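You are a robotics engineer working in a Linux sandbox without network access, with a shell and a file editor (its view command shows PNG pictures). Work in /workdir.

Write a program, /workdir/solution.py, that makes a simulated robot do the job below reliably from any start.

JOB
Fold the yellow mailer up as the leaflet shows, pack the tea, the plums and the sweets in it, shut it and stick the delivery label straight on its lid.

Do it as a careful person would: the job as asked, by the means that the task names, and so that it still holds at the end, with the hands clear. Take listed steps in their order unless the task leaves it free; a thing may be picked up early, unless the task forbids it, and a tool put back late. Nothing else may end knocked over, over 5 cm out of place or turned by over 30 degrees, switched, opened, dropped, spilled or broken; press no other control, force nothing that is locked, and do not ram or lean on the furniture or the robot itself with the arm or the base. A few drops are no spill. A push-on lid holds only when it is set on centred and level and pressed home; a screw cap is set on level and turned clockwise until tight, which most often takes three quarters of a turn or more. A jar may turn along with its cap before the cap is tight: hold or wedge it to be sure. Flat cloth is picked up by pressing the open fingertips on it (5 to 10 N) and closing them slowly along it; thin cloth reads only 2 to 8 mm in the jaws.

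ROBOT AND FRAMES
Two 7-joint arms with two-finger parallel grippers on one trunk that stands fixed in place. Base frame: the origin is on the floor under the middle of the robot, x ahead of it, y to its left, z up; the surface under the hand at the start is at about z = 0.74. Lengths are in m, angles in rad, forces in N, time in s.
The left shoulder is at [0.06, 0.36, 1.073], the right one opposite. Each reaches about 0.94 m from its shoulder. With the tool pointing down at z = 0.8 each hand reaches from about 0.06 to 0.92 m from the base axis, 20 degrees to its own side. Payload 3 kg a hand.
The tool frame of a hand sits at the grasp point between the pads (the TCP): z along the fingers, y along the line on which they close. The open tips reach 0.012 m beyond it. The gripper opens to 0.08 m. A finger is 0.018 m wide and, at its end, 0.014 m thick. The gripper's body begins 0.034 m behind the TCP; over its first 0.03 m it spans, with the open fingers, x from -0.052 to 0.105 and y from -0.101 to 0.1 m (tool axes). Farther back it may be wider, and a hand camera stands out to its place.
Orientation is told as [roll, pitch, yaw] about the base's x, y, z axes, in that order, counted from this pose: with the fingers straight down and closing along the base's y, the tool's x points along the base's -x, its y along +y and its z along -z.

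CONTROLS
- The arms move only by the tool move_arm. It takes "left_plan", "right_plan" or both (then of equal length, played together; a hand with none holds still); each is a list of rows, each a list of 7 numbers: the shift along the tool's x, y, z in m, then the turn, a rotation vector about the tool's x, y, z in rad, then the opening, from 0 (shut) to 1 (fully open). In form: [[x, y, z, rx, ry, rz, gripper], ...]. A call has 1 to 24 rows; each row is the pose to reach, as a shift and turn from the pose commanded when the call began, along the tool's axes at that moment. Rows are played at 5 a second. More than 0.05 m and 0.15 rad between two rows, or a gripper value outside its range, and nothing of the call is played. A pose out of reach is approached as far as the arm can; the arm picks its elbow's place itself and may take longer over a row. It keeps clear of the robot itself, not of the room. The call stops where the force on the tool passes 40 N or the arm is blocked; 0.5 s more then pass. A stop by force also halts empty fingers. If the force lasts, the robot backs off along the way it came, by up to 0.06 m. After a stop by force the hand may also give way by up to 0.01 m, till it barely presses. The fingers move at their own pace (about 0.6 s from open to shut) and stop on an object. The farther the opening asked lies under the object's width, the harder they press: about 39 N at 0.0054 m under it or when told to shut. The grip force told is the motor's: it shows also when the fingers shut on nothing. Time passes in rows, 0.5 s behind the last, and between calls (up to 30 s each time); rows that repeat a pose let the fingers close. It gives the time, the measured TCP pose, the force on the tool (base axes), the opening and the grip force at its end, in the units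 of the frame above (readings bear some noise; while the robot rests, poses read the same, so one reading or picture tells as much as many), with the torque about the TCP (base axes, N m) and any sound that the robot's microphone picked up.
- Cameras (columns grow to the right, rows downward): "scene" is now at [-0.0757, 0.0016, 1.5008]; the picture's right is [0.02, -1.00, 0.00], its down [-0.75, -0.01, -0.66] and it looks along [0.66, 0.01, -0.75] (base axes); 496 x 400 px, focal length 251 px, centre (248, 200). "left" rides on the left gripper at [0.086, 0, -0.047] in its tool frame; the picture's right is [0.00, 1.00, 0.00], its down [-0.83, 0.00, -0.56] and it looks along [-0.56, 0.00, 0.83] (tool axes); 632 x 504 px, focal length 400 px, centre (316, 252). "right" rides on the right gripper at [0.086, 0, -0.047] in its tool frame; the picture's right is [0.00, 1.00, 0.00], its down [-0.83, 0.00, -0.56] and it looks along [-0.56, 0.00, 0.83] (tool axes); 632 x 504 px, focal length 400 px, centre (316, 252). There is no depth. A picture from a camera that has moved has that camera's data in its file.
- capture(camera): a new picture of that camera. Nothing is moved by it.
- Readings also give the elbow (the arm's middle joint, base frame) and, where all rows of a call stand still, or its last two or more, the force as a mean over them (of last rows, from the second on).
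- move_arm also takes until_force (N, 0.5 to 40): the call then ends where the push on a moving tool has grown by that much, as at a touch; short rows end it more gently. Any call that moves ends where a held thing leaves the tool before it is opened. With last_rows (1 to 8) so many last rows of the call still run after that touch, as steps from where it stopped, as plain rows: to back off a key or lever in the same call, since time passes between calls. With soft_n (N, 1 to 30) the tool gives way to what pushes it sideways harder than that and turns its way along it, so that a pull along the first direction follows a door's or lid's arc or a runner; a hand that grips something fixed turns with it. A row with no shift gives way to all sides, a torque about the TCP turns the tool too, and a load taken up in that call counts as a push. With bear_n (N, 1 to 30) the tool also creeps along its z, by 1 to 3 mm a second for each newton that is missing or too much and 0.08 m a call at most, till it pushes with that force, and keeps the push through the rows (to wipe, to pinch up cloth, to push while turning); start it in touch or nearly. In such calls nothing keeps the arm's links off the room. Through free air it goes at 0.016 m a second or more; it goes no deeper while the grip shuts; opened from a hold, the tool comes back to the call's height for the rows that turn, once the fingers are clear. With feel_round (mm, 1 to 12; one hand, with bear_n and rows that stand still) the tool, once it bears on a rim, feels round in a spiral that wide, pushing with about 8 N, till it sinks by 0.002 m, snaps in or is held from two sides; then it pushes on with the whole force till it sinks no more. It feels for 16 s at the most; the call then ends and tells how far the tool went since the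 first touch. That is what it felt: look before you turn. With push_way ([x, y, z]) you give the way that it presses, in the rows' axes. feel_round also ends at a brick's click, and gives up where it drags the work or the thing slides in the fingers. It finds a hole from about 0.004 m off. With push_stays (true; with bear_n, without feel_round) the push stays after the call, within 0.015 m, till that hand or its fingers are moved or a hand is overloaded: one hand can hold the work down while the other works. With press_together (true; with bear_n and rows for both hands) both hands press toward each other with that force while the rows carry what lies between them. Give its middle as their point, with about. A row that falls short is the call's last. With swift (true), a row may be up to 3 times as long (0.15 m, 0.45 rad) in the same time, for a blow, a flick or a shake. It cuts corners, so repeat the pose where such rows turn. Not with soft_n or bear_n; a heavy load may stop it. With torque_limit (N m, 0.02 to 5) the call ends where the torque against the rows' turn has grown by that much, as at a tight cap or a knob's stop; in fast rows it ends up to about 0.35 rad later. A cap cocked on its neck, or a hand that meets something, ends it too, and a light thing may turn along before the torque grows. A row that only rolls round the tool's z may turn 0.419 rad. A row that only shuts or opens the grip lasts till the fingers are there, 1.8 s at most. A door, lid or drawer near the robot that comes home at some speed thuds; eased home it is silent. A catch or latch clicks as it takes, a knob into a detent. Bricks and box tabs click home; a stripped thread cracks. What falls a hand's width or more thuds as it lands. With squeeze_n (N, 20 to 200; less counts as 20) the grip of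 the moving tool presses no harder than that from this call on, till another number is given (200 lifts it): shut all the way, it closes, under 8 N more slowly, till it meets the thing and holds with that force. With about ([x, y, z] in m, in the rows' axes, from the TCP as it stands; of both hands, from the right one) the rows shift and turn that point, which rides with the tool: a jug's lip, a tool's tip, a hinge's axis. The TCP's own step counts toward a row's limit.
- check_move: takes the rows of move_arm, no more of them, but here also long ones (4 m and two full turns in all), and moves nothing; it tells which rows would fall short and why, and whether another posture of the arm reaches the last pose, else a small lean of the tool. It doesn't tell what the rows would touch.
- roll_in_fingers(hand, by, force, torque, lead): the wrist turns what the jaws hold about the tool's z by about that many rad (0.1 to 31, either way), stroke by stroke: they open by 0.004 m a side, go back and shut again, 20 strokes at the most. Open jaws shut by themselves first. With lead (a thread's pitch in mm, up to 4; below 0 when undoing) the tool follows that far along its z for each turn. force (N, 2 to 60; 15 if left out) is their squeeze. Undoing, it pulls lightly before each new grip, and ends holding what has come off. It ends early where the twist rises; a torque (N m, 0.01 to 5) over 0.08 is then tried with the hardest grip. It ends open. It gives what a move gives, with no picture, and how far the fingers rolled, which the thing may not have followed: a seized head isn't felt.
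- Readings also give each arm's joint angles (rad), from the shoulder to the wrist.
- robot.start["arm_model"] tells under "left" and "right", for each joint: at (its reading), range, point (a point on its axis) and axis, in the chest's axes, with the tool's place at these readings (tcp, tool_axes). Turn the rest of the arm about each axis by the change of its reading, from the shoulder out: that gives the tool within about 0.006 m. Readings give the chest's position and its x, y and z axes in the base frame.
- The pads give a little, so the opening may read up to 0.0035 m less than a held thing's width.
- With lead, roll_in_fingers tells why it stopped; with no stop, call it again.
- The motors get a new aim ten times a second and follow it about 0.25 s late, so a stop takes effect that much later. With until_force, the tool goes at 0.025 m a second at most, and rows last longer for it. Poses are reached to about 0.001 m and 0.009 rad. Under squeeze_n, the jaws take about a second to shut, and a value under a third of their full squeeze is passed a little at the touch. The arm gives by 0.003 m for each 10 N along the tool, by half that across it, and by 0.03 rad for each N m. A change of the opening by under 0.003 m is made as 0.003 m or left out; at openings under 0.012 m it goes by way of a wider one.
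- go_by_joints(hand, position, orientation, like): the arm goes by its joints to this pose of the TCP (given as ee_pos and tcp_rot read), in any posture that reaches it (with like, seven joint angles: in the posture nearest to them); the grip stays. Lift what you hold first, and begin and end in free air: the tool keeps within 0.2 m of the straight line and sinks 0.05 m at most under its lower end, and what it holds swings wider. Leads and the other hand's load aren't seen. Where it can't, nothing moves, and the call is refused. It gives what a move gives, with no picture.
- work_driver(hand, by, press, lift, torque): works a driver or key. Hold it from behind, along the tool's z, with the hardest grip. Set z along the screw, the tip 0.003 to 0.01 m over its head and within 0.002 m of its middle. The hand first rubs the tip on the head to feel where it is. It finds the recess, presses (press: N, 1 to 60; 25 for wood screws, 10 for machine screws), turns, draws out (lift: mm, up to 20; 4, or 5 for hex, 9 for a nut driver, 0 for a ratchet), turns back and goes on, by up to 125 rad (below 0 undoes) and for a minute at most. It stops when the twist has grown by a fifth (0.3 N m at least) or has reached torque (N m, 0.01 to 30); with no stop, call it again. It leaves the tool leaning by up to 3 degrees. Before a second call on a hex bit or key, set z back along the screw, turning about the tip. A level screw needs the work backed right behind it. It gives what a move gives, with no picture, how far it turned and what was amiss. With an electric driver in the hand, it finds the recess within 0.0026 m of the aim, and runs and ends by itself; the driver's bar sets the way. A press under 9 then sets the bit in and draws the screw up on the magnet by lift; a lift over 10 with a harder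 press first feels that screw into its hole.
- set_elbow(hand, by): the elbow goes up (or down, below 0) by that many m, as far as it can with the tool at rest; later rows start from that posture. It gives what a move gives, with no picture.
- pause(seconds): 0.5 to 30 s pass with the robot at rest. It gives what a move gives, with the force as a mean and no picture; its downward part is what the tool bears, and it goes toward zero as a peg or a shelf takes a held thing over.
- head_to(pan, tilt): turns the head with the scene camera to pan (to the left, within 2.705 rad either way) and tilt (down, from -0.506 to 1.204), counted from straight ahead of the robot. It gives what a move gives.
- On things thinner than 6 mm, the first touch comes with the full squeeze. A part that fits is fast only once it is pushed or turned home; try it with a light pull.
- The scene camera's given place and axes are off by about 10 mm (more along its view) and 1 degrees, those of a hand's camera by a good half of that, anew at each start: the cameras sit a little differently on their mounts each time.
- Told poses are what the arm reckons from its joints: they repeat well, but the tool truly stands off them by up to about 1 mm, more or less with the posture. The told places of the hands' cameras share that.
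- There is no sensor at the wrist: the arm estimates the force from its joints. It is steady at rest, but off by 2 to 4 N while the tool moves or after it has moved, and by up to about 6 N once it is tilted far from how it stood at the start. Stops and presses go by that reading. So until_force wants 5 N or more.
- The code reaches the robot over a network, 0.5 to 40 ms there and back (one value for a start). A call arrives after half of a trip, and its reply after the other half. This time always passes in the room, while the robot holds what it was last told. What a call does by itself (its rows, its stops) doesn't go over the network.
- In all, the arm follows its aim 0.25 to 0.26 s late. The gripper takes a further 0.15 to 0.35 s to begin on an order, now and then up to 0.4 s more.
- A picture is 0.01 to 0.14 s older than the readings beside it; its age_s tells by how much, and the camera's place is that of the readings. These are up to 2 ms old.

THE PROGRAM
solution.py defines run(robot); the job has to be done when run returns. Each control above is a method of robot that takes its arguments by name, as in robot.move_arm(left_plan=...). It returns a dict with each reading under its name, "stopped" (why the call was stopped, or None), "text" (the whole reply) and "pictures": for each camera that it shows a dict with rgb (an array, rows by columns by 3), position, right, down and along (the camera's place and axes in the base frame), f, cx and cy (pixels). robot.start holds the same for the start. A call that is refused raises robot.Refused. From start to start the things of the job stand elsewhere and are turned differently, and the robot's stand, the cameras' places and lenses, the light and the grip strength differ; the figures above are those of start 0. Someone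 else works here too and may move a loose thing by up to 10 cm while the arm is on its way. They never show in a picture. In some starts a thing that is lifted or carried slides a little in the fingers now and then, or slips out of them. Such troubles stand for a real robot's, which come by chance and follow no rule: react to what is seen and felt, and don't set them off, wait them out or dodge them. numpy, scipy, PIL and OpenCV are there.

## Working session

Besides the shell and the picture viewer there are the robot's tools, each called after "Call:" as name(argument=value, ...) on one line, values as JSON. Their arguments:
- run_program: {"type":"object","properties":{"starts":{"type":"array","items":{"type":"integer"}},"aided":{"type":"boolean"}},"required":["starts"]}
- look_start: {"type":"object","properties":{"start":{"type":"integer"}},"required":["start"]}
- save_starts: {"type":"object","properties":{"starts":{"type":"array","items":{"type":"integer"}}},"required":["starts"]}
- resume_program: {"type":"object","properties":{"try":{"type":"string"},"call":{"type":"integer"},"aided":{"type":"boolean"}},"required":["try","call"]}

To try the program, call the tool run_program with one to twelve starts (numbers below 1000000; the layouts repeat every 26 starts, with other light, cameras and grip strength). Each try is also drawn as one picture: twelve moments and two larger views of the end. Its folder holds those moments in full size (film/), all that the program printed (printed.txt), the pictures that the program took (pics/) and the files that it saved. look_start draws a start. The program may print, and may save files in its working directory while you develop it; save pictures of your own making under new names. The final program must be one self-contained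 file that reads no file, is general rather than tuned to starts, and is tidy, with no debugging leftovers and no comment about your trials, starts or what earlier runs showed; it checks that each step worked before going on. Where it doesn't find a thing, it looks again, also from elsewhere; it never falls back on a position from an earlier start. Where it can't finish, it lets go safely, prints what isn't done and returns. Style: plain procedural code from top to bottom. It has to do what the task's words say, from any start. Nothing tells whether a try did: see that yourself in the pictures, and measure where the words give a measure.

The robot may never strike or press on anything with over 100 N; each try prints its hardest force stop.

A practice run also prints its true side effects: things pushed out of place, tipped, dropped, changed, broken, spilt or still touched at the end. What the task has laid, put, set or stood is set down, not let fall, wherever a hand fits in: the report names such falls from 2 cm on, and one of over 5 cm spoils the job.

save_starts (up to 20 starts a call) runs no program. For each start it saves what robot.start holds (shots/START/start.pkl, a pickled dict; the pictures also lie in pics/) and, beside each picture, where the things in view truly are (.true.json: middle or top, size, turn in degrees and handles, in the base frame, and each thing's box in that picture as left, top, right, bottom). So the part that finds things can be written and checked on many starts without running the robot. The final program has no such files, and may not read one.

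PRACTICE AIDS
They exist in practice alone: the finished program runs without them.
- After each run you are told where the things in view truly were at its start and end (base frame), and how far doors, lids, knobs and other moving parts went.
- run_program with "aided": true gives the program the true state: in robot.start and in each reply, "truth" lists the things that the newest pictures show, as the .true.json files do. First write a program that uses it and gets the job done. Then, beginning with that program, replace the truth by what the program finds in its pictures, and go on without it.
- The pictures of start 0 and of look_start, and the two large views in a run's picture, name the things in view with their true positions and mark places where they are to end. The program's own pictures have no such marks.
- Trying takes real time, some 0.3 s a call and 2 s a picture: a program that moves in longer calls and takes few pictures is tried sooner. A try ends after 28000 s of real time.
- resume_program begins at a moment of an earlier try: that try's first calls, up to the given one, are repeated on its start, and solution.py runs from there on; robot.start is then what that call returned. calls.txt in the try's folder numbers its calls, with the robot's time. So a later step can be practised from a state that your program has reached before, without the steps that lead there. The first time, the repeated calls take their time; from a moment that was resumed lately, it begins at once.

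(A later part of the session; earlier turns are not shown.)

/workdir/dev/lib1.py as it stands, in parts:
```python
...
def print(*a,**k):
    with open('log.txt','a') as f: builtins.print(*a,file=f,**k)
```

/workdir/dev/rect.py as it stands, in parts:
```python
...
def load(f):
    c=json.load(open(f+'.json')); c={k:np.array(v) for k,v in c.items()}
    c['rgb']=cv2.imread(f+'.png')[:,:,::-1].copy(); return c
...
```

```bash
cd /workdir && ls -la . dev dev/src && cat dev/src/a_core.py
```

```text
.:
total 1452
drwxr-xr-x  7 agent agent    4096 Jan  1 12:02 .
drwxr-xr-x 22 root  root     4096 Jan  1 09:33 ..
drwxr-xr-x  3 agent agent    4096 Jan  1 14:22 dev
-rw-r--r--  1 agent agent 1100757 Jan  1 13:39 m1.png
-rw-r--r--  1 agent agent  315274 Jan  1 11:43 m2.png
drwxr-xr-x  2 agent agent    4096 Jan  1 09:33 pics
drwxr-xr-x 44 agent agent    4096 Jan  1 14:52 runs
drwxr-xr-x 28 agent agent    4096 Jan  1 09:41 shots
-rw-r--r--  1 agent agent   26930 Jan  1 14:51 solution.py
drwxr-xr-x  3 agent agent    4096 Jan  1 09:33 start0
-rw-r--r--  1 agent agent     510 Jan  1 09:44 summ.py

dev:
total 60
drwxr-xr-x 3 agent agent 4096 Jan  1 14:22 .
drwxr-xr-x 7 agent agent 4096 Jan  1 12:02 ..
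-rw-r--r-- 1 agent agent  519 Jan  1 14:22 arm.py
-rwxr-xr-x 1 agent agent  186 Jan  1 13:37 build.sh
-rw-r--r-- 1 agent agent 2537 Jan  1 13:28 clear.py
-rw-r--r-- 1 agent agent 1302 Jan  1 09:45 lib0.py
-rw-r--r-- 1 agent agent 4174 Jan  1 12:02 lib1.py
-rwxr-xr-x 1 agent agent  207 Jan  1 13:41 logs.sh
-rw-r--r-- 1 agent agent 1046 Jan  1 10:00 mont.py
-rw-r--r-- 1 agent agent  864 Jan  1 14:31 r1.py
-rw-r--r-- 1 agent agent 1436 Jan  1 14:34 r2.py
-rw-r--r-- 1 agent agent  630 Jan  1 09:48 rect.py
-rwxr-xr-x 1 agent agent  183 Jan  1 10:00 res.sh
drwxr-xr-x 2 agent agent 4096 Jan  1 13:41 src

dev/src:
total 40
drwxr-xr-x 2 agent agent  4096 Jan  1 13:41 .
drwxr-xr-x 3 agent agent  4096 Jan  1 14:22 ..
-rw-r--r-- 1 agent agent  7164 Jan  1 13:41 a_core.py
-rw-r--r-- 1 agent agent  2707 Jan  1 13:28 b_model.py
-rw-r--r-- 1 agent agent 13762 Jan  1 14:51 c_fold.py
-rw-r--r-- 1 agent agent  2433 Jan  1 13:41 z_dev.py
"""Folds the yellow mailer, packs the three cartons in it, shuts it and labels it."""
import re

import cv2
import numpy as np
from scipy.optimize import least_squares
from scipy.spatial.transform import Rotation

DEG = np.pi / 180
TABLE = 0.74            # nominal height of the table top
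TIP = 0.012             # the finger tips lie this far beyond the TCP
FULL = 0.08             # widest opening
GIVE = 0.0004           # the arm gives this far for each newton
UP = np.array([0.0, 0.0, 1.0])
TOOL_DOWN = np.diag([-1.0, 1.0, -1.0])
HAND = {1: 'right', -1: 'left'}     # a side is +1 (right) or -1 (left)

world = {}              # the robot, its last reading, the hands' aims and what is known of the scene


class Failed(Exception):
    """A step did not work."""


# ---------------------------------------------------------------- geometry

def vec(*values):
    return np.array(values, float)


def unit(v):
    return np.asarray(v, float) / np.linalg.norm(v)


def turned(rotvec):
    return Rotation.from_rotvec(rotvec).as_matrix()


def turn_of(matrix):
    return Rotation.from_matrix(matrix).as_rotvec()


def about_z(angle):
    return turned([0, 0, angle])


def way(degrees):
    return vec(np.cos(degrees * DEG), np.sin(degrees * DEG))


def wrap(angle, period=2 * np.pi):
    return (angle + period / 2) % period - period / 2


def tool_axes(camera, lean=(0, 0)):
    """Axes of a hand that points down with its camera toward the bearing `camera`,
    its wrist then leant by `lean` degrees toward x and y."""
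    x = vec(*way(camera), 0)
    upright = np.array([x, np.cross(-UP, x), -UP]).T
    return turned(vec(-lean[1], lean[0], 0) * DEG) @ upright


def in_base(point):
    """Base coordinates of a point of the mailer's frame."""
    x, y, yaw = world['mailer']
    return vec(x, y, world['table']) + about_z(yaw) @ np.asarray(point, float)


def in_mailer(point):
    x, y, yaw = world['mailer']
    return about_z(-yaw) @ (np.asarray(point, float) - vec(x, y, world['table']))


def pose_at(side, point, axes, width, spot=(0, 0, TIP)):
    """The pose that puts `spot` of the tool on `point` of the mailer's frame.
    All is given as for the right hand and is mirrored for the left."""
    mirror = vec(side, 1, 1)
    position = (np.asarray(point, float) - axes @ np.asarray(spot, float)) * mirror
    axes = axes * mirror[:, None] * vec(1, side, 1)
    return in_base(position), about_z(world['mailer'][2]) @ axes, width


def spot_now(side, spot=(0, 0, TIP)):
    """Where `spot` of the tool stands in the mailer's frame, mirrored as in pose_at."""
    position, axes, _ = measured(side)
    return in_mailer(position + axes @ (vec(*spot) * vec(1, side, 1))) * vec(side, 1, 1)


def shifted(pose, shift=(0, 0, 0), width=None):
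    return pose[0] + np.asarray(shift, float), pose[1], pose[2] if width is None else width


# ---------------------------------------------------------------- motion

def reading(side, name):
    return world['reading'][HAND[side] + '_' + name]


def measured(side):
    axes = Rotation.from_euler('xyz', reading(side, 'tcp_rot')).as_matrix() @ TOOL_DOWN
    return np.array(reading(side, 'ee_pos')), axes, reading(side, 'opening')


def force_on(side):
    """The force on the tool in the mailer's frame, mirrored as in pose_at."""
    return about_z(-world['mailer'][2]) @ reading(side, 'force') * vec(side, 1, 1)


def aim(side):
    return world['aim'][side]


def resync(side):
    """Takes the measured pose as the commanded one; true in free air and after a stop."""
    world['aim'][side] = measured(side)[:2] + (aim(side)[2],)


def split(start, path, step, turn, ease):
    """Cuts a path of poses into rows; with `ease` the last rows grow shorter."""
    rows = []
    for index, end in enumerate(path):
        shift, rotvec = end[0] - start[0], turn_of(end[1] @ start[1].T)
        count = max(np.linalg.norm(shift) / step, np.linalg.norm(rotvec) / turn)
        parts = list(np.arange(1, max(1, np.ceil(count - 1e-6)) + 1))
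        if ease and index == len(path) - 1 and np.linalg.norm(shift) / len(parts) > 0.012:
            parts[-1:] = [parts[-1] - 0.45, parts[-1] - 0.13, parts[-1]]
        for part in np.array(parts) / parts[-1]:
            rows.append((start[0] + shift * part, turned(rotvec * part) @ start[1], end[2]))
        start = end
    return rows


def plan_rows(start, rows):
    return [[float(v) for v in (*(start[1].T @ (position - start[0])), *turn_of(start[1].T @ axes),
                                np.clip(width / FULL, 0, 1))] for position, axes, width in rows]


def note_reply(reply):
    world['reading'] = reply
    world['heard'] += str(reply.get('heard') or '')


def move_both(paths, step=0.045, turn=0.14, ease=True, **options):
    """Moves the hands along their paths. Returns why they stopped, or None."""
    rows = {side: split(aim(side), path, step, turn, ease) for side, path in paths.items()}
    count = max(len(r) for r in rows.values())
    rows = {side: r + r[-1:] * (count - len(r)) for side, r in rows.items()}
    done = 0
    while done < count:
        batch = {side: r[done:done + 24] for side, r in rows.items()}
        plans = {HAND[side] + '_plan': plan_rows(aim(side), r) for side, r in batch.items()}
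        note_reply(world['robot'].move_arm(**plans, **options))
        stop = world['reading']['stopped']
        for side, r in batch.items():
            world['aim'][side] = r[-1]
        if stop:
            for side in paths:
                resync(side)
            row = re.search(r'row (\d+)', stop)
            if 'left the tool' not in stop or not row:
                return stop
            done += int(row.group(1))
            rest = {side: r[min(done, count - 1):] for side, r in rows.items()}
            return move_both(rest, step * 1.2, turn, False, **options)
        for side in paths:
            if np.linalg.norm(measured(side)[0] - aim(side)[0]) > 0.025:
                resync(side)
                return 'the %s hand fell short' % HAND[side]
        done += 24
    return None


def move(side, *path, **options):
    """Moves one hand along a path on which nothing should stop it."""
    stop = move_both({side: path}, **options)
    if stop:
        raise Failed(stop)


def feel(side, pose, force=6, step=0.0008):
    """Creeps toward a pose and tells whether the hand met something."""
    return move_both({side: [pose]}, step=step, ease=False, until_force=force) is not None


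def set_width(side, width, **options):
    move(side, shifted(aim(side), width=width), **options)


def wait(seconds):
    note_reply(world['robot'].pause(seconds=seconds))


def bear_down(side, force, rows=8):
    """Presses straight down and keeps the push while the other hand works."""
    push = [float(v) for v in aim(side)[1].T @ -UP]
    stop = move_both({side: [aim(side)] * rows}, bear_n=force, push_way=push, push_stays=True)
    resync(side)
    if stop:
        raise Failed(stop)


def lift_off(side, height=0.03):
    """Takes a pressing hand up into free air."""
    resync(side)
    move_both({side: [shifted(aim(side), UP * 0.012), shifted(aim(side), UP * height)]}, step=0.012)
    resync(side)
```

```bash
cd /workdir && cat dev/src/b_model.py && cat dev/src/c_fold.py
```

```text
# ---------------------------------------------------------------- the mailer
# Its frame: origin under the middle of the base, x along the length to the right, y toward the lid.
# A panel is (parent, a point on its crease, the way it extends, outline on the flat blank).

HALF_CARD = 0.0015


def strip(half_width, y0, y1):
    return [(-half_width, y0), (half_width, y0), (half_width, y1), (-half_width, y1)]


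def both_halves(points):
    return points + [(-x, y) for x, y in points[::-1]]


def mailer_panels():
    corner = [(0.0605 + 0.022 * np.cos(a), 0.263 + 0.022 * np.sin(a)) for a in np.linspace(0, np.pi / 2, 5)]
    ear = [(0.095, 0.061), (0.144, 0.061), (0.1475, 0.065), (0.1475, 0.1005), (0.1235, 0.1145), (0.095, 0.1165)]
    wing = [(0.0875, 0.121), (0.0985, 0.123), (0.1095, 0.130), (0.1215, 0.143), (0.139, 0.169),
            (0.139, 0.206), (0.0875, 0.224)]
    inner = [(0.166, 0.055), (0.2245, 0.052), (0.2245, 0.042), (0.2275, 0.040), (0.2275, 0.021), (0.2245, 0.019)]
    panels = {
        'base': (None, (0, 0), (0, 0), strip(0.098, -0.058, 0.058)),
        'front': ('base', (0, -0.058), (0, -1),
                  both_halves([(0.095, -0.058), (0.095, -0.119), (0.010, -0.119), (0.006, -0.110)])),
        'back': ('base', (0, 0.058), (0, 1), strip(0.095, 0.058, 0.118)),
        'lid': ('back', (0, 0.118), (0, 1), strip(0.0875, 0.118, 0.230)),
        'tuck': ('lid', (0, 0.230), (0, 1), both_halves([(0.0825, 0.230)] + corner)),
    }
    for side in HAND:
        for name, parent, crease, outline in [
                ('front ear', 'front', 0.095, [(x, -y) for x, y in ear]),
                ('back ear', 'back', 0.095, ear),
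                ('wing', 'lid', 0.0875, wing),
                ('outer', 'base', 0.098, [(0.098, -0.059), (0.159, -0.059), (0.159, 0.059), (0.098, 0.059)]),
                ('top', ('outer', side), 0.159, [(0.159, -0.057), (0.166, -0.055), (0.166, 0.055), (0.159, 0.057)]),
                ('inner', ('top', side), 0.166, inner + [(x, -y) for x, y in inner[::-1]])]:
            panels[name, side] = (parent, (side * crease, 0), (side, 0), [(side * x, y) for x, y in outline])
    return panels


PANELS = mailer_panels()


def panel_places(angles):
    """For each panel the turn and shift that take it from the flat blank to its folded place."""
    places = {'base': (np.eye(3), np.zeros(3))}
    for name, (parent, crease, outward, _) in PANELS.items():
        if parent:
            fold = turned(vec(outward[1], -outward[0], 0) * angles.get(name, 0) * DEG)
            hinge = vec(*crease, HALF_CARD)
            axes, shift = places[parent]
            places[name] = axes @ fold, shift + axes @ (hinge - fold @ hinge)
    return places


# ---------------------------------------------------------------- folding
# Poses are written for the right hand on the right half and mirrored by `side`.

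def rest_pose(side):
    return pose_at(side, (0.24, -0.04, 0.16), tool_axes(-90), 0.05)


def press_card(side, point, axes, width=FULL, force=25, hover=0.10):
    """Pins the card to the table with both finger tips."""
    x, y = point
    move(side, pose_at(side, (x, y, hover), axes, width), pose_at(side, (x, y, 0.025), axes, width))
    resync(side)
    move(side, pose_at(side, (x, y, 0.012), axes, width), step=0.005)
    if not feel(side, pose_at(side, (x, y, -0.003), axes, width), step=0.001):
        raise Failed('the card was not felt')
    bear_down(side, force)


def drag_mailer(goal):
    """Slides the flat blank toward `goal` under the finger tips of both hands."""
    start = world['mailer']
    change = vec(*(goal - start)[:2], wrap(goal[2] - start[2]))
    line = way(-90 - (start[2] + change[2] / 2) / DEG)
    axes = {side: tool_axes(-90 * side, (8, -10 * side)) for side in HAND}

    def tips(side, part):
        place = start + change * part
        return vec(*place[:2], 0) + about_z(place[2]) @ vec(*(vec(0, 0.015) + side * 0.11 * line), 0)

    def above(side, height):
        return tips(side, 0) + UP * (world['table'] + TIP + height), axes[side], 0

    move_both({side: [above(side, 0.09), above(side, 0.02)] for side in HAND})
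    for side in HAND:
        resync(side)
        move(side, above(side, 0.010), step=0.005)
        if not feel(side, above(side, -0.002)):
            raise Failed('the blank was not felt')
    low = {side: aim(side)[0] - UP * 0.0028 - tips(side, 0) for side in HAND}
    count = int(max(np.linalg.norm(tips(side, 1.15) - tips(side, 0)) for side in HAND) / 0.006) + 2
    move_both({side: [(low[side] + tips(side, part), axes[side], 0) for part in [0, 0, *np.linspace(0, 1.15, count)]]
               for side in HAND}, ease=False)
    move_both({side: [shifted(aim(side), UP * 0.01), shifted(aim(side), UP * 0.09)] for side in HAND})


def press_flap(side):
    press_card(side, (0.18, 0), tool_axes(0, (18, 0)))


def pinch_front_wall(side, angle):
    """Holds the mailer by its front wall, which then stands at `angle`."""
    axes = turned(vec(90 - angle, 0, 0) * DEG) @ tool_axes(0, (15, 0))
    grip = vec(0.06, -0.058, HALF_CARD) + 0.036 * vec(0, -way(angle)[0], way(angle)[1])
    move(side, pose_at(side, grip - axes[:, 2] * 0.08, axes, 0.06), pose_at(side, grip - axes[:, 2] * 0.035, axes, 0.06))
    resync(side)
    move(side, pose_at(side, grip, axes, 0.06), step=0.01)
    set_width(side, 0, squeeze_n=60)


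def let_go(side, width=0.04, height=0.06):
    set_width(side, width)
    move(side, shifted(aim(side), -aim(side)[1][:, 2] * height), step=0.02)
    resync(side)


def prise_up(side, hinge, outward, reach, axes, spot, angle, push):
    """Raises a flat panel by its cut edge: a finger pad presses on the edge and carries it round the crease."""
    hinge, outward = vec(*hinge, 0), vec(*outward, 0)

    def at(distance, height):
        return pose_at(side, hinge + outward * distance + UP * height, axes, FULL, spot)

    def on_arc(rise, gap=0.0):
        a = rise / radius
        return at(distance - radius + (radius + gap) * np.cos(a) + 0.002 * np.sin(a), floor * np.cos(a) + radius * np.sin(a))

    def pushing():
        return (force_on(side) - idle) @ outward

    edge = reach
    move(side, at(edge + 0.009, 0.05), at(edge + 0.009, 0.02))
    for _ in range(5):
        resync(side)
        move(side, at(edge + 0.009, 0.005), step=0.006)
        if not feel(side, at(edge + 0.009, -0.006)):
            raise Failed('the table was not felt')
        floor = spot_now(side, spot)[2] + 0.0003
        move(side, *[at(edge + 0.008, floor)] * 3)
        idle = force_on(side)
        if not feel(side, at(edge - 0.014, floor), force=5, step=0.001):
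            raise Failed('the edge of the card was not felt')
        distance = edge = (spot_now(side, spot) - hinge) @ outward
        for _ in range(3):
            distance -= (push - pushing()) * GIVE * 1.25
            move(side, *[at(distance, floor)] * 4)
            log('   prise', round(floor, 4), 'edge', round(edge - reach, 4), 'cmd', round(distance - reach, 4), spot_now(side, spot), force_on(side) - idle)
            if pushing() > push - 1.5:
                break
        radius = reach - pushing() * GIVE
        move(side, *[on_arc(rise) for rise in np.linspace(0.002, 0.016, 8)], on_arc(0.016), on_arc(0.016), ease=False)
        note('prising %s' % (force_on(side) - idle).round(), side)
        if pushing() > 2.5:
            break
        move(side, at(edge + 0.009, 0.02), step=0.01)
    else:
        raise Failed('the card kept slipping off the finger')
    top = radius * angle * DEG
    move(side, *[on_arc(rise) for rise in np.arange(0.019, top, 0.004)], on_arc(top), ease=False)
    note('prised', side)
    move(side, *[on_arc(top * part, gap) for part, gap in zip(np.linspace(1, 0.3, 6), np.linspace(0.003, 0.028, 6))])
    resync(side)


def prise_front_wall():
    press_card(-1, (0.04, 0.035), tool_axes(0, (19, 0)), 0.07)
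    move(1, pose_at(1, (0.16, -0.09, 0.06), tool_axes(0, (10, 0)), FULL))
    prise_up(1, (0.055, -0.058), (0, -1), 0.061, tool_axes(0, (10, -3)), (0.009, FULL / 2, TIP), 58, 9)
    move(1, pose_at(1, (0.12, -0.1, 0.07), tool_axes(0, (10, 0)), FULL), pose_at(1, (0.2, -0.06, 0.1), tool_axes(0, (10, 0)), FULL))
    lift_off(-1, 0.03)
    note('front prised', 1)


def prise_back_wall():
    press_card(-1, (0.05, -0.015), tool_axes(0, (19, 0)), 0.056, hover=0.03)
    move(1, pose_at(1, (0.2, 0.17, 0.08), tool_axes(0, (15, 0)), FULL))
    prise_up(1, (0.114, 0.058), (0, 1), 0.161, tool_axes(0, (10, 3)), (0.009, -FULL / 2, TIP), 45, 6)
    move(1, shifted(aim(1), about_z(world['mailer'][2]) @ vec(0.07, 0, 0.03)), pose_at(1, (0.22, -0.06, 0.12), tool_axes(0, (10, 0)), FULL))
    lift_off(-1, 0.08)
    note('back prised', 1)


def wall_push(angle, radius, grab):
    """Place of a pad's tip that pushes a wall up to `angle`, as distance outward from the crease and height.
    The wall's edge sits `grab` above the tip."""
    if angle <= 90:
        return radius * way(angle) + vec(HALF_CARD, 0) * way(angle)[1] + vec(0, HALF_CARD - grab)
    return (radius - grab) * way(angle) + HALF_CARD * way(angle - 90) + vec(0, HALF_CARD)


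def overfold_front_wall(start):
    axes, width = tool_axes(0), 0.05

    def at(angle, gap=0.0):
        out, height = wall_push(angle, 0.059, 0.010)
        return pose_at(1, (0.035, -0.058 - out - gap, height), axes, width, (0, width / 2, TIP))

    move(1, pose_at(1, (0.2, -0.1, 0.11), axes, width), shifted(at(start, 0.015), UP * 0.07), at(start, 0.015))
    resync(1)
    move(1, at(start, 0.004), *[at(a) for a in np.linspace(start, 138, 20)], step=0.006)
    note('front over', 1)
    wait(6)
    move(1, *[at(a) for a in np.linspace(130, 70, 7)], at(60, 0.015), shifted(at(60, 0.015), UP * 0.07), step=0.02)
    note('front rest', 1)


def overfold_back_wall(start):
    width = 0.06

    def at(angle, gap=0.0):
        out, height = wall_push(angle, 0.159, 0.014)
        axes = tool_axes(0, (np.interp(angle, [20, 60], [20, 33]), 0))
        return pose_at(1, (0.113, 0.058 + out + gap, height), axes, width, (0.009, -width / 2, TIP))

    out = about_z(world['mailer'][2]) @ vec(0.07, 0, 0)
    move(1, pose_at(1, (0.2, -0.06, 0.12), tool_axes(0, (15, 0)), width), shifted(at(start, 0.02), out + UP * 0.03), at(start, 0.02))
    resync(1)
    move(1, at(start, 0.004), *[at(a) for a in np.linspace(start, 134, 34)], step=0.01)
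    note('back over', 1)
    wait(6)
    move(1, *[at(a) for a in np.linspace(128, 60, 9)], at(52, 0.02), shifted(at(52, 0.02), out), step=0.03)
    note('back rest', 1)


def ear_place(end, wall, ear, radius, height):
    """Point on an ear's outer face at `height` along the wall, and that face's outward normal; end is -1 at the front."""
    up = vec(0, end * way(wall)[0], way(wall)[1])
    inward = vec(0, -end * way(wall)[1], way(wall)[0])
    along = vec(way(ear)[0], 0, 0) + inward * way(ear)[1]
    normal = vec(way(ear)[1], 0, 0) - inward * way(ear)[0]
    return vec(0.095, end * 0.058, HALF_CARD) + up * height + along * radius + normal * HALF_CARD, normal


def ear_stroke(side, end, rest):
    """Poses that sweep an ear round to its wall, which gives way a little as it is pushed.
    At the back the hand swings round with the ear, so that its body keeps clear of the lid."""
    stroke = []
    knots = [-20, 10, 50, 70, 90, 110, 140, 170]
    for ear in [-20] + list(range(0, 171, 10)):
        wall = rest + np.interp(ear, [-20, 20, 90, 150, 170], [0, 10, 0, -10, -12])
        point, normal = ear_place(end, wall, ear, np.interp(ear, [0, 90, 150], [0.040, 0.034, 0.036]), 0.038)
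        point[2] = 0.033
        camera, lean, width = -90, (0, 0), 0
        if end > 0:
            camera = np.interp(ear, knots, [-10, -10, -35, -48, -62, -75, -90, -90])
            lean = (np.interp(ear, knots, [38, 36, 34, 26, 16, 8, 0, 0]), np.interp(ear, knots, [-6, 0, 0, 0, -2, -3, -8, -13]))
            width = np.interp(ear, knots, [0.08, 0.08, 0.07, 0.05, 0.04, 0.04, 0.04, 0.04])
        axes = tool_axes(camera, lean)
        facing = np.clip(3 * axes.T @ -unit(normal * vec(1, 1, 0)), -1, 1)
        spot = (0.009 * facing[0], -width / 2 if end > 0 else 0.014 * facing[1], TIP)
        stroke.append((pose_at(side, point, axes, width, spot), wall, ear))
    return stroke


def fold_ear(side, end, rest):
    path = [pose for pose, _, _ in ear_stroke(side, end, rest)]
    out = about_z(world['mailer'][2]) @ vec(side * 0.06, 0, 0)
    move(side, shifted(path[0], out + UP * 0.06), shifted(path[0], out * (end > 0) + UP * 0.02), path[0])
    resync(side)
    move(side, *path[:10], step=0.01)
    note('ear half', side)
    move(side, *path[10:], step=0.01)
    note('ear over', side)
    wait(5)
    move(side, *path[-2:7:-1], shifted(path[8], out / 3 + UP * 0.02), shifted(path[8], out + UP * 0.07), step=0.02)
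    note('ear rest', side)


def flap_pose(side, x, z, lean, width, back=0.0, y=-0.008):
    """The outer finger's pad, `back` from its tip, at (x, z); the fingers close across the side wall."""
    return pose_at(side, (x, y, z), tool_axes(-90, (lean, 0)), width, (0, -width / 2, TIP - back))


def carry_pose(side, outer, width):
    """The grip on the inner wall while the outer wall stands at `outer` degrees."""
    inner = 70 + outer / 2
    x, z = (vec(0.098, HALF_CARD) + 0.061 * way(outer) + 0.007 * way((outer + inner) / 2) + 0.034 * way(inner))
    return pose_at(side, (x, -0.008, z), tool_axes(-90, (90 - inner, 0)), width)


def raise_side_wall(side):
    prise_up(side, (0.1655, -0.008), (1, 0), 0.059, tool_axes(-90, (3, 0)), (0, -FULL / 2, TIP), 72, 8)
    move(side, flap_pose(side, 0.235, 0.025, 20, FULL), carry_pose(side, 0, FULL), step=0.01)
    set_width(side, 0, squeeze_n=30)
    note('flap pinched', side)
    move(side, *[carry_pose(side, a, 0) for a in range(0, 86, 5)], step=0.008)
    note('flap up', side)
    wait(3)
    move(side, *[carry_pose(side, a, 0) for a in range(80, 44, -10)], step=0.015)
    let_go(side, 0.03, 0.05)
    note('flap rest', side)


def ear_hold_pose(side, height, width, x=0.098):
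    """A hand lying nearly level, the sides of its finger tips on the top edges of both ears."""
    return pose_at(side, (x, 0, height), tool_axes(180, (78, 0)), width, (-0.009, 0, 0.003))


def draw_walls_upright(side):
    """Bears on the two ears of one side and shuts the fingers, which draws the front and back walls upright."""
    move(side, pose_at(side, (0.22, -0.03, 0.13), tool_axes(-90, (40, 0)), FULL), ear_hold_pose(side, 0.10, FULL, 0.2),
         ear_hold_pose(side, 0.075, FULL, 0.15))
    resync(side)
    move(side, ear_hold_pose(side, 0.074, FULL), step=0.015)
    note('B hover', side)
    if not feel(side, ear_hold_pose(side, 0.052, FULL), force=6, step=0.001):
        raise Failed('the ears were not felt')
    top = spot_now(side, (-0.009, 0, 0.003))[2]
    log('ear top', round(top, 4))
    note('B touch', side)
    for width in (0.07, 0.06, 0.05, 0.04, 0.032, 0.026):
        pose = ear_hold_pose(side, np.interp(width, [0.03, 0.05, 0.08], [0.058, top - 0.002, top]) - 0.005, width)
        move(side, pose, pose)
        note('B %d' % (width * 1000), side)
    bear_down(side, 22)
    note('B hold', side)


def roll_side_wall(side):
    def corner(outer):
        x, z = vec(0.0995, HALF_CARD) + 0.063 * way(outer)
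        return flap_pose(side, x, z, 40, 0.06, 0.012)

    move(side, flap_pose(side, 0.19, 0.10, 40, 0.06, 0.008), flap_pose(side, 0.165, 0.045, 40, 0.06, 0.008), step=0.03)
    resync(side)
    note('corner', side)
    move(side, *[corner(a) for a in (45, 55, 65, 75, 83, 89)], step=0.008)
    note('outer up', side)
    move(side, *[flap_pose(side, 0.1, 0.064, 40, 0.045, 0.012)] * 3, flap_pose(side, 0.1, 0.064, 20, 0.04, 0.012),
         flap_pose(side, 0.1, 0.064, 0, 0.04, 0.014), step=0.005, turn=0.07)
    note('t0', side)
    move(side, flap_pose(side, 0.1, 0.039, 0, 0.034), flap_pose(side, 0.1, 0.030, 0, 0.025), step=0.004)
    note('z30', side)
    move(side, flap_pose(side, 0.102, 0.026, 0, 0.018), flap_pose(side, 0.105, 0.024, 0, 0.018),
         flap_pose(side, 0.105, 0.018, 0, 0.018), step=0.0015)
    note('palm', side)
    move(side, flap_pose(side, 0.114, 0.018, 0, 0.018), step=0.001)
    note('out', side)
    move(side, flap_pose(side, 0.114, 0.007, 0, 0.018), step=0.001)
    note('down', side)
    move(side, flap_pose(side, 0.104, 0.02, 0, 0.018), flap_pose(side, 0.104, 0.03, 0, 0.024), flap_pose(side, 0.107, 0.09, 0, 0.024), step=0.01)
    note('rolled', side)
```

```bash
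cd /workdir && cat dev/src/z_dev.py dev/r1.py dev/build.sh dev/logs.sh dev/res.sh dev/mont.py
```

```text
# ---------------------------------------------------------------- dev harness
import builtins, os
np.set_printoptions(precision=4, suppress=True, linewidth=200)
SHORT = {'front wall': 'front', 'back wall': 'back', 'lid': 'lid', 'tuck flap': 'tuck'}
for _s, _h in HAND.items():
    for _a, _b in [('front ear', 'front ear'), ('back ear', 'back ear'), ('lid wing', 'wing'), ('outer wall', 'outer'), ('wall top', 'top'), ('inner wall', 'inner')]:
        SHORT[_h + ' ' + _a] = (_b, _s)
TRUE = {}
def log(*a):
    with open('log.txt', 'a') as f: builtins.print(*a, file=f)
def nm(k): return k if isinstance(k, str) else 'LR'[k[1] > 0] + ''.join(w[0] if ' ' in k[0] else w[:3] for w in k[0].split())
def take_truth(r):
    out = []
    for t in r.get('truth', []):
        n = t['name'].replace('yellow mailer ', '')
        TRUE[SHORT.get(n, n)] = t
        if 'now' in t and abs(t['now']) > 1.5: out.append(f"{nm(SHORT.get(n, n))}={t['now']:.0f}")
        if n == 'yellow mailer': out.insert(0, f"M{t['centre']}y{t['yaw']:.0f}t{t['tilt']}")
    return ' '.join(out)
def note(tag, side=None, cam=None):
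    r = world['reading']
    fs = ' '.join(f"{HAND[s][0]}F{np.round(about_z(-world['mailer'][2]) @ reading(s, 'force')).astype(int).tolist()}w{reading(s, 'opening') * 1000:.0f}" for s in (-1, 1))
    pic = world['robot'].capture(camera=cam or 'scene')
    log(f"t{r['t']:.0f} c{CALLS[0]} {tag}: {take_truth(pic)} | {fs} {world['heard']}"); world['heard'] = ''
def true_frame():
    take_truth(world['robot'].capture(camera='scene'))
    t = TRUE['yellow mailer']; world['mailer'] = vec(t['centre'][0], t['centre'][1], t['yaw'] * DEG)
CALLS = [0]
class Counting:
    def __init__(self, robot): self.r = robot; self.start = robot.start; self.Refused = robot.Refused
    def __getattr__(self, n):
        f = getattr(self.r, n)
        def g(**k):
            CALLS[0] += 1; r = f(**k)
            if r.get('stopped') and 'until_force' not in k: log('   STOP', CALLS[0], r['stopped'][:150])
            for l in r.get('text', '').split('\n'):
                if 'short' in l and n == 'move_arm': log('   TEXT', CALLS[0], l[:300])
            return r
        return g
def dev_init(robot, call=0):
    CALLS[0] = call
    world.update(robot=Counting(robot), reading=robot.start, heard='', table=TABLE, aim={})
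    for s in HAND:
        p, R, w = measured(s); world['aim'][s] = (p, R, w if w > 0.011 else 0)
    take_truth(robot.start)

def straighten(x=None, y=None):
    m = world['mailer']; t = vec(max(m[0], 0.45) if x is None else x, m[1] if y is None else y, -90 * DEG)
    drag_mailer(t)
    note('dragged to %s' % t); true_frame()

def run(robot):
    dev_init(robot); true_frame()
    try:
        move_both({s: [pose_at(s, (0.24, -0.04, 0.16), about_z(-90 * DEG - world['mailer'][2]) @ tool_axes(0), 0)] for s in HAND})
        straighten()
        move_both({s: [pose_at(s, (0.2, -0.04, 0.1), tool_axes(0, (10, 0)), FULL)] for s in HAND})
        prise_front_wall(); true_frame()
        prise_back_wall(); true_frame()
        press_flap(-1)
        overfold_front_wall(TRUE['front']['now'])
        overfold_back_wall(TRUE['back']['now'])
        fold_ear(1, 1, 72)
        fold_ear(1, -1, 72)
        log('CALL', CALLS[0])
    except Failed as e:
        log('FAILED', e); note('fail')
#!/bin/bash
# usage: build.sh runfile
cd /workdir/dev/src; cat [a-y]_*.py z_dev.py "../$1" > /workdir/solution.py; python3 -c "import ast;ast.parse(open('/workdir/solution.py').read())"
#!/bin/bash
cd /workdir; n=$(ls runs | cut -d_ -f1 | sort -n | tail -1); for d in runs/${n}_*; do echo "== $d"; cut -c1-${W:-230} $d/log.txt | grep -Ev "${X:-^$}"; tail -4 $d/printed.txt | cut -c1-200; done
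#!/bin/bash
cd /workdir; d=$(ls -d runs/* | sort -t/ -k2 -n | tail -1); echo $d; cat $d/log.txt | cut -c1-260; cat $d/printed.txt | tail -4
[ -n "$1" ] && python3 dev/mont.py $d "$@"
import sys,glob,os
from PIL import Image, ImageOps, ImageDraw
# usage: mont.py rundir cols scale [idx list / slice]
d=sys.argv[1]; cols=int(sys.argv[2]); sc=float(sys.argv[3])
if not os.path.isdir(d): d=sorted(glob.glob(f'/workdir/runs/{int(d):03d}_*'))[0]
fs=[f for f in sorted(glob.glob(d+'/pics/*.png'),key=lambda f:int(os.path.basename(f).split('_')[0])) if not os.path.basename(f).startswith('000_')]
print(len(fs),'pics')
if len(sys.argv)>4:
    sel=[]
    for a in sys.argv[4:]:
        if ':' in a: sel+=fs[slice(*[int(x) if x else None for x in a.split(':')])]
        else: sel.append(fs[int(a)])
    fs=sel
if not fs: sys.exit()
w,h=int(632*sc),int(504*sc)
W=Image.new('RGB',(w*cols,h*((len(fs)+cols-1)//cols)))
for i,f in enumerate(fs):
    im=Image.open(f).convert('RGB')
    if 'scene' not in f: im=im.rotate(180)
    im=im.point(lambda v:int(255*(v/255)**0.7)).resize((w,h),Image.LANCZOS)
    ImageDraw.Draw(im).text((3,3),os.path.basename(f)[:-4],fill=(255,0,0))
    W.paste(im,((i%cols)*w,(i//cols)*h))
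W.save('/workdir/m1.png')
```

```bash
cd /workdir && cat dev/r2.py && python3 - <<'E'
import json,glob
for s in (7,13,9,8,25,0,22):
    t=json.load(open(glob.glob(f'shots/{s}/pics/*scene.true.json')[0]))
    t=t if isinstance(t,list) else t.get('things',t)
    print(s,[(x['name'][:12],x['centre'],x.get('yaw')) for x in t if x['name'] in('yellow mailer',) or 'feeder' in x['name']])
E
```

```text
def run(robot):
    dev_init(robot); true_frame()
    move_both({s: [pose_at(s, (0.2, -0.04, 0.1), tool_axes(0, (10, 0)), FULL)] for s in HAND})
    press_card(-1, (0.07, 0.035), tool_axes(0, (19, 0)), 0.07)
    move(1, pose_at(1, (0.16, -0.09, 0.05), tool_axes(0, (0, 0)), FULL))
    for lean, tilt, dzs in [(0, -3, (-0.001, 0, 0.0005, 0.001, 0.0015)), (10, -3, (-0.001, 0.0003)), (18, -3, (-0.001, 0.0003)), (0, -2, (-0.001, 0.0005))]:
        axes, spot = tool_axes(0, (lean, tilt)), (0.009 * (lean > 0), FULL / 2, TIP)
        at = lambda y, z: pose_at(1, (0.07, y, z), axes, FULL, spot)
        true_frame()
        move(1, at(-0.126, 0.012)); resync(1); move(1, at(-0.126, 0.004), step=0.004)
        feel(1, at(-0.126, -0.004)); z0 = spot_now(1, spot)[2]; log('lean', lean, tilt, 'touch', round(z0, 4), force_on(1))
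        for dz in dzs:
            true_frame(); z = z0 + dz
            move(1, at(-0.124, z0 + 0.003), at(-0.124, z), step=0.002)
            move(1, at(-0.111, z), at(-0.111, z), at(-0.111, z), step=0.0015, ease=False); out = [force_on(1), spot_now(1, spot)[1:]]
            for h in (0.004, 0.010):
                move(1, at(-0.111 + h * h / 0.11, z0 + h), step=0.002, ease=False)
                take_truth(robot.capture(camera='right')); out += [TRUE['front']['now'], force_on(1)[1:].round()]
            log('  ', dz, *out)
            move(1, at(-0.115, z0 + 0.006), at(-0.126, z0 + 0.006), step=0.004)
7 [('yellow maile', [0.483, -0.07, 0.741], -92.0)]
13 [('yellow maile', [0.51, 0.083, 0.741], -41.0)]
9 [('yellow maile', [0.377, 0.015, 0.741], -92.0), ('label feeder', [0.621, -0.383, 0.777], -106.0)]
8 [('yellow maile', [0.391, -0.046, 0.741], -86.0), ('label feeder', [0.554, -0.386, 0.777], -69.0)]
25 [('yellow maile', [0.395, -0.03, 0.741], -87.0)]
0 [('yellow maile', [0.602, 0.081, 0.741], -40.0), ('label feeder', [0.528, -0.382, 0.777], -95.0)]
22 [('yellow maile', [0.46, 0.097, 0.741], -97.0)]
```

Call:
save_starts(starts=[33,59,85,111,137])

```text
shots/33: start.pkl, pics/000_scene.true.json, pics/000_right.true.json, pics/000_left.true.json
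shots/59: start.pkl, pics/000_scene.true.json, pics/000_right.true.json, pics/000_left.true.json
shots/85: start.pkl, pics/000_scene.true.json, pics/000_right.true.json, pics/000_left.true.json
shots/111: start.pkl, pics/000_scene.true.json, pics/000_right.true.json, pics/000_left.true.json
shots/137: start.pkl, pics/000_scene.true.json, pics/000_right.true.json, pics/000_left.true.json
```

```bash
cd /workdir && python3 - <<'E'
import json,glob,pickle
for s in (7,33,59,85,111,137):
    t=json.load(open(glob.glob(f'shots/{s}/pics/*scene.true.json')[0]))
    t=t if isinstance(t,list) else t.get('things',t)
    d=pickle.load(open(f'shots/{s}/start.pkl','rb'))
    print(s,d['pictures']['scene']['f'],d['left_ee_pos'],[(x['name'][:12],x['centre'],x.get('yaw')) for x in t if x['name'] in('yellow mailer',) or 'feeder' in x['name']])
E
```

```text
7 200.5 [0.5622, 0.2962, 1.0471] [('yellow maile', [0.483, -0.07, 0.741], -92.0)]
33 188.9 [0.6199, 0.2059, 1.0661] [('yellow maile', [0.483, -0.07, 0.741], -92.0), ('label feeder', [0.58, -0.488, 0.777], -68.0)]
59 200.4 [0.5531, 0.1758, 1.0429] [('yellow maile', [0.483, -0.07, 0.741], -92.0), ('label feeder', [0.58, -0.488, 0.777], -68.0)]
85 252.3 [0.6185, 0.2164, 1.0534] [('yellow maile', [0.483, -0.07, 0.741], -92.0), ('label feeder', [0.58, -0.488, 0.777], -68.0)]
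111 191.7 [0.6262, 0.252, 1.0081] [('yellow maile', [0.483, -0.07, 0.741], -92.0)]
137 231.4 [0.4825, 0.2557, 1.0367] [('yellow maile', [0.483, -0.07, 0.741], -92.0)]
```

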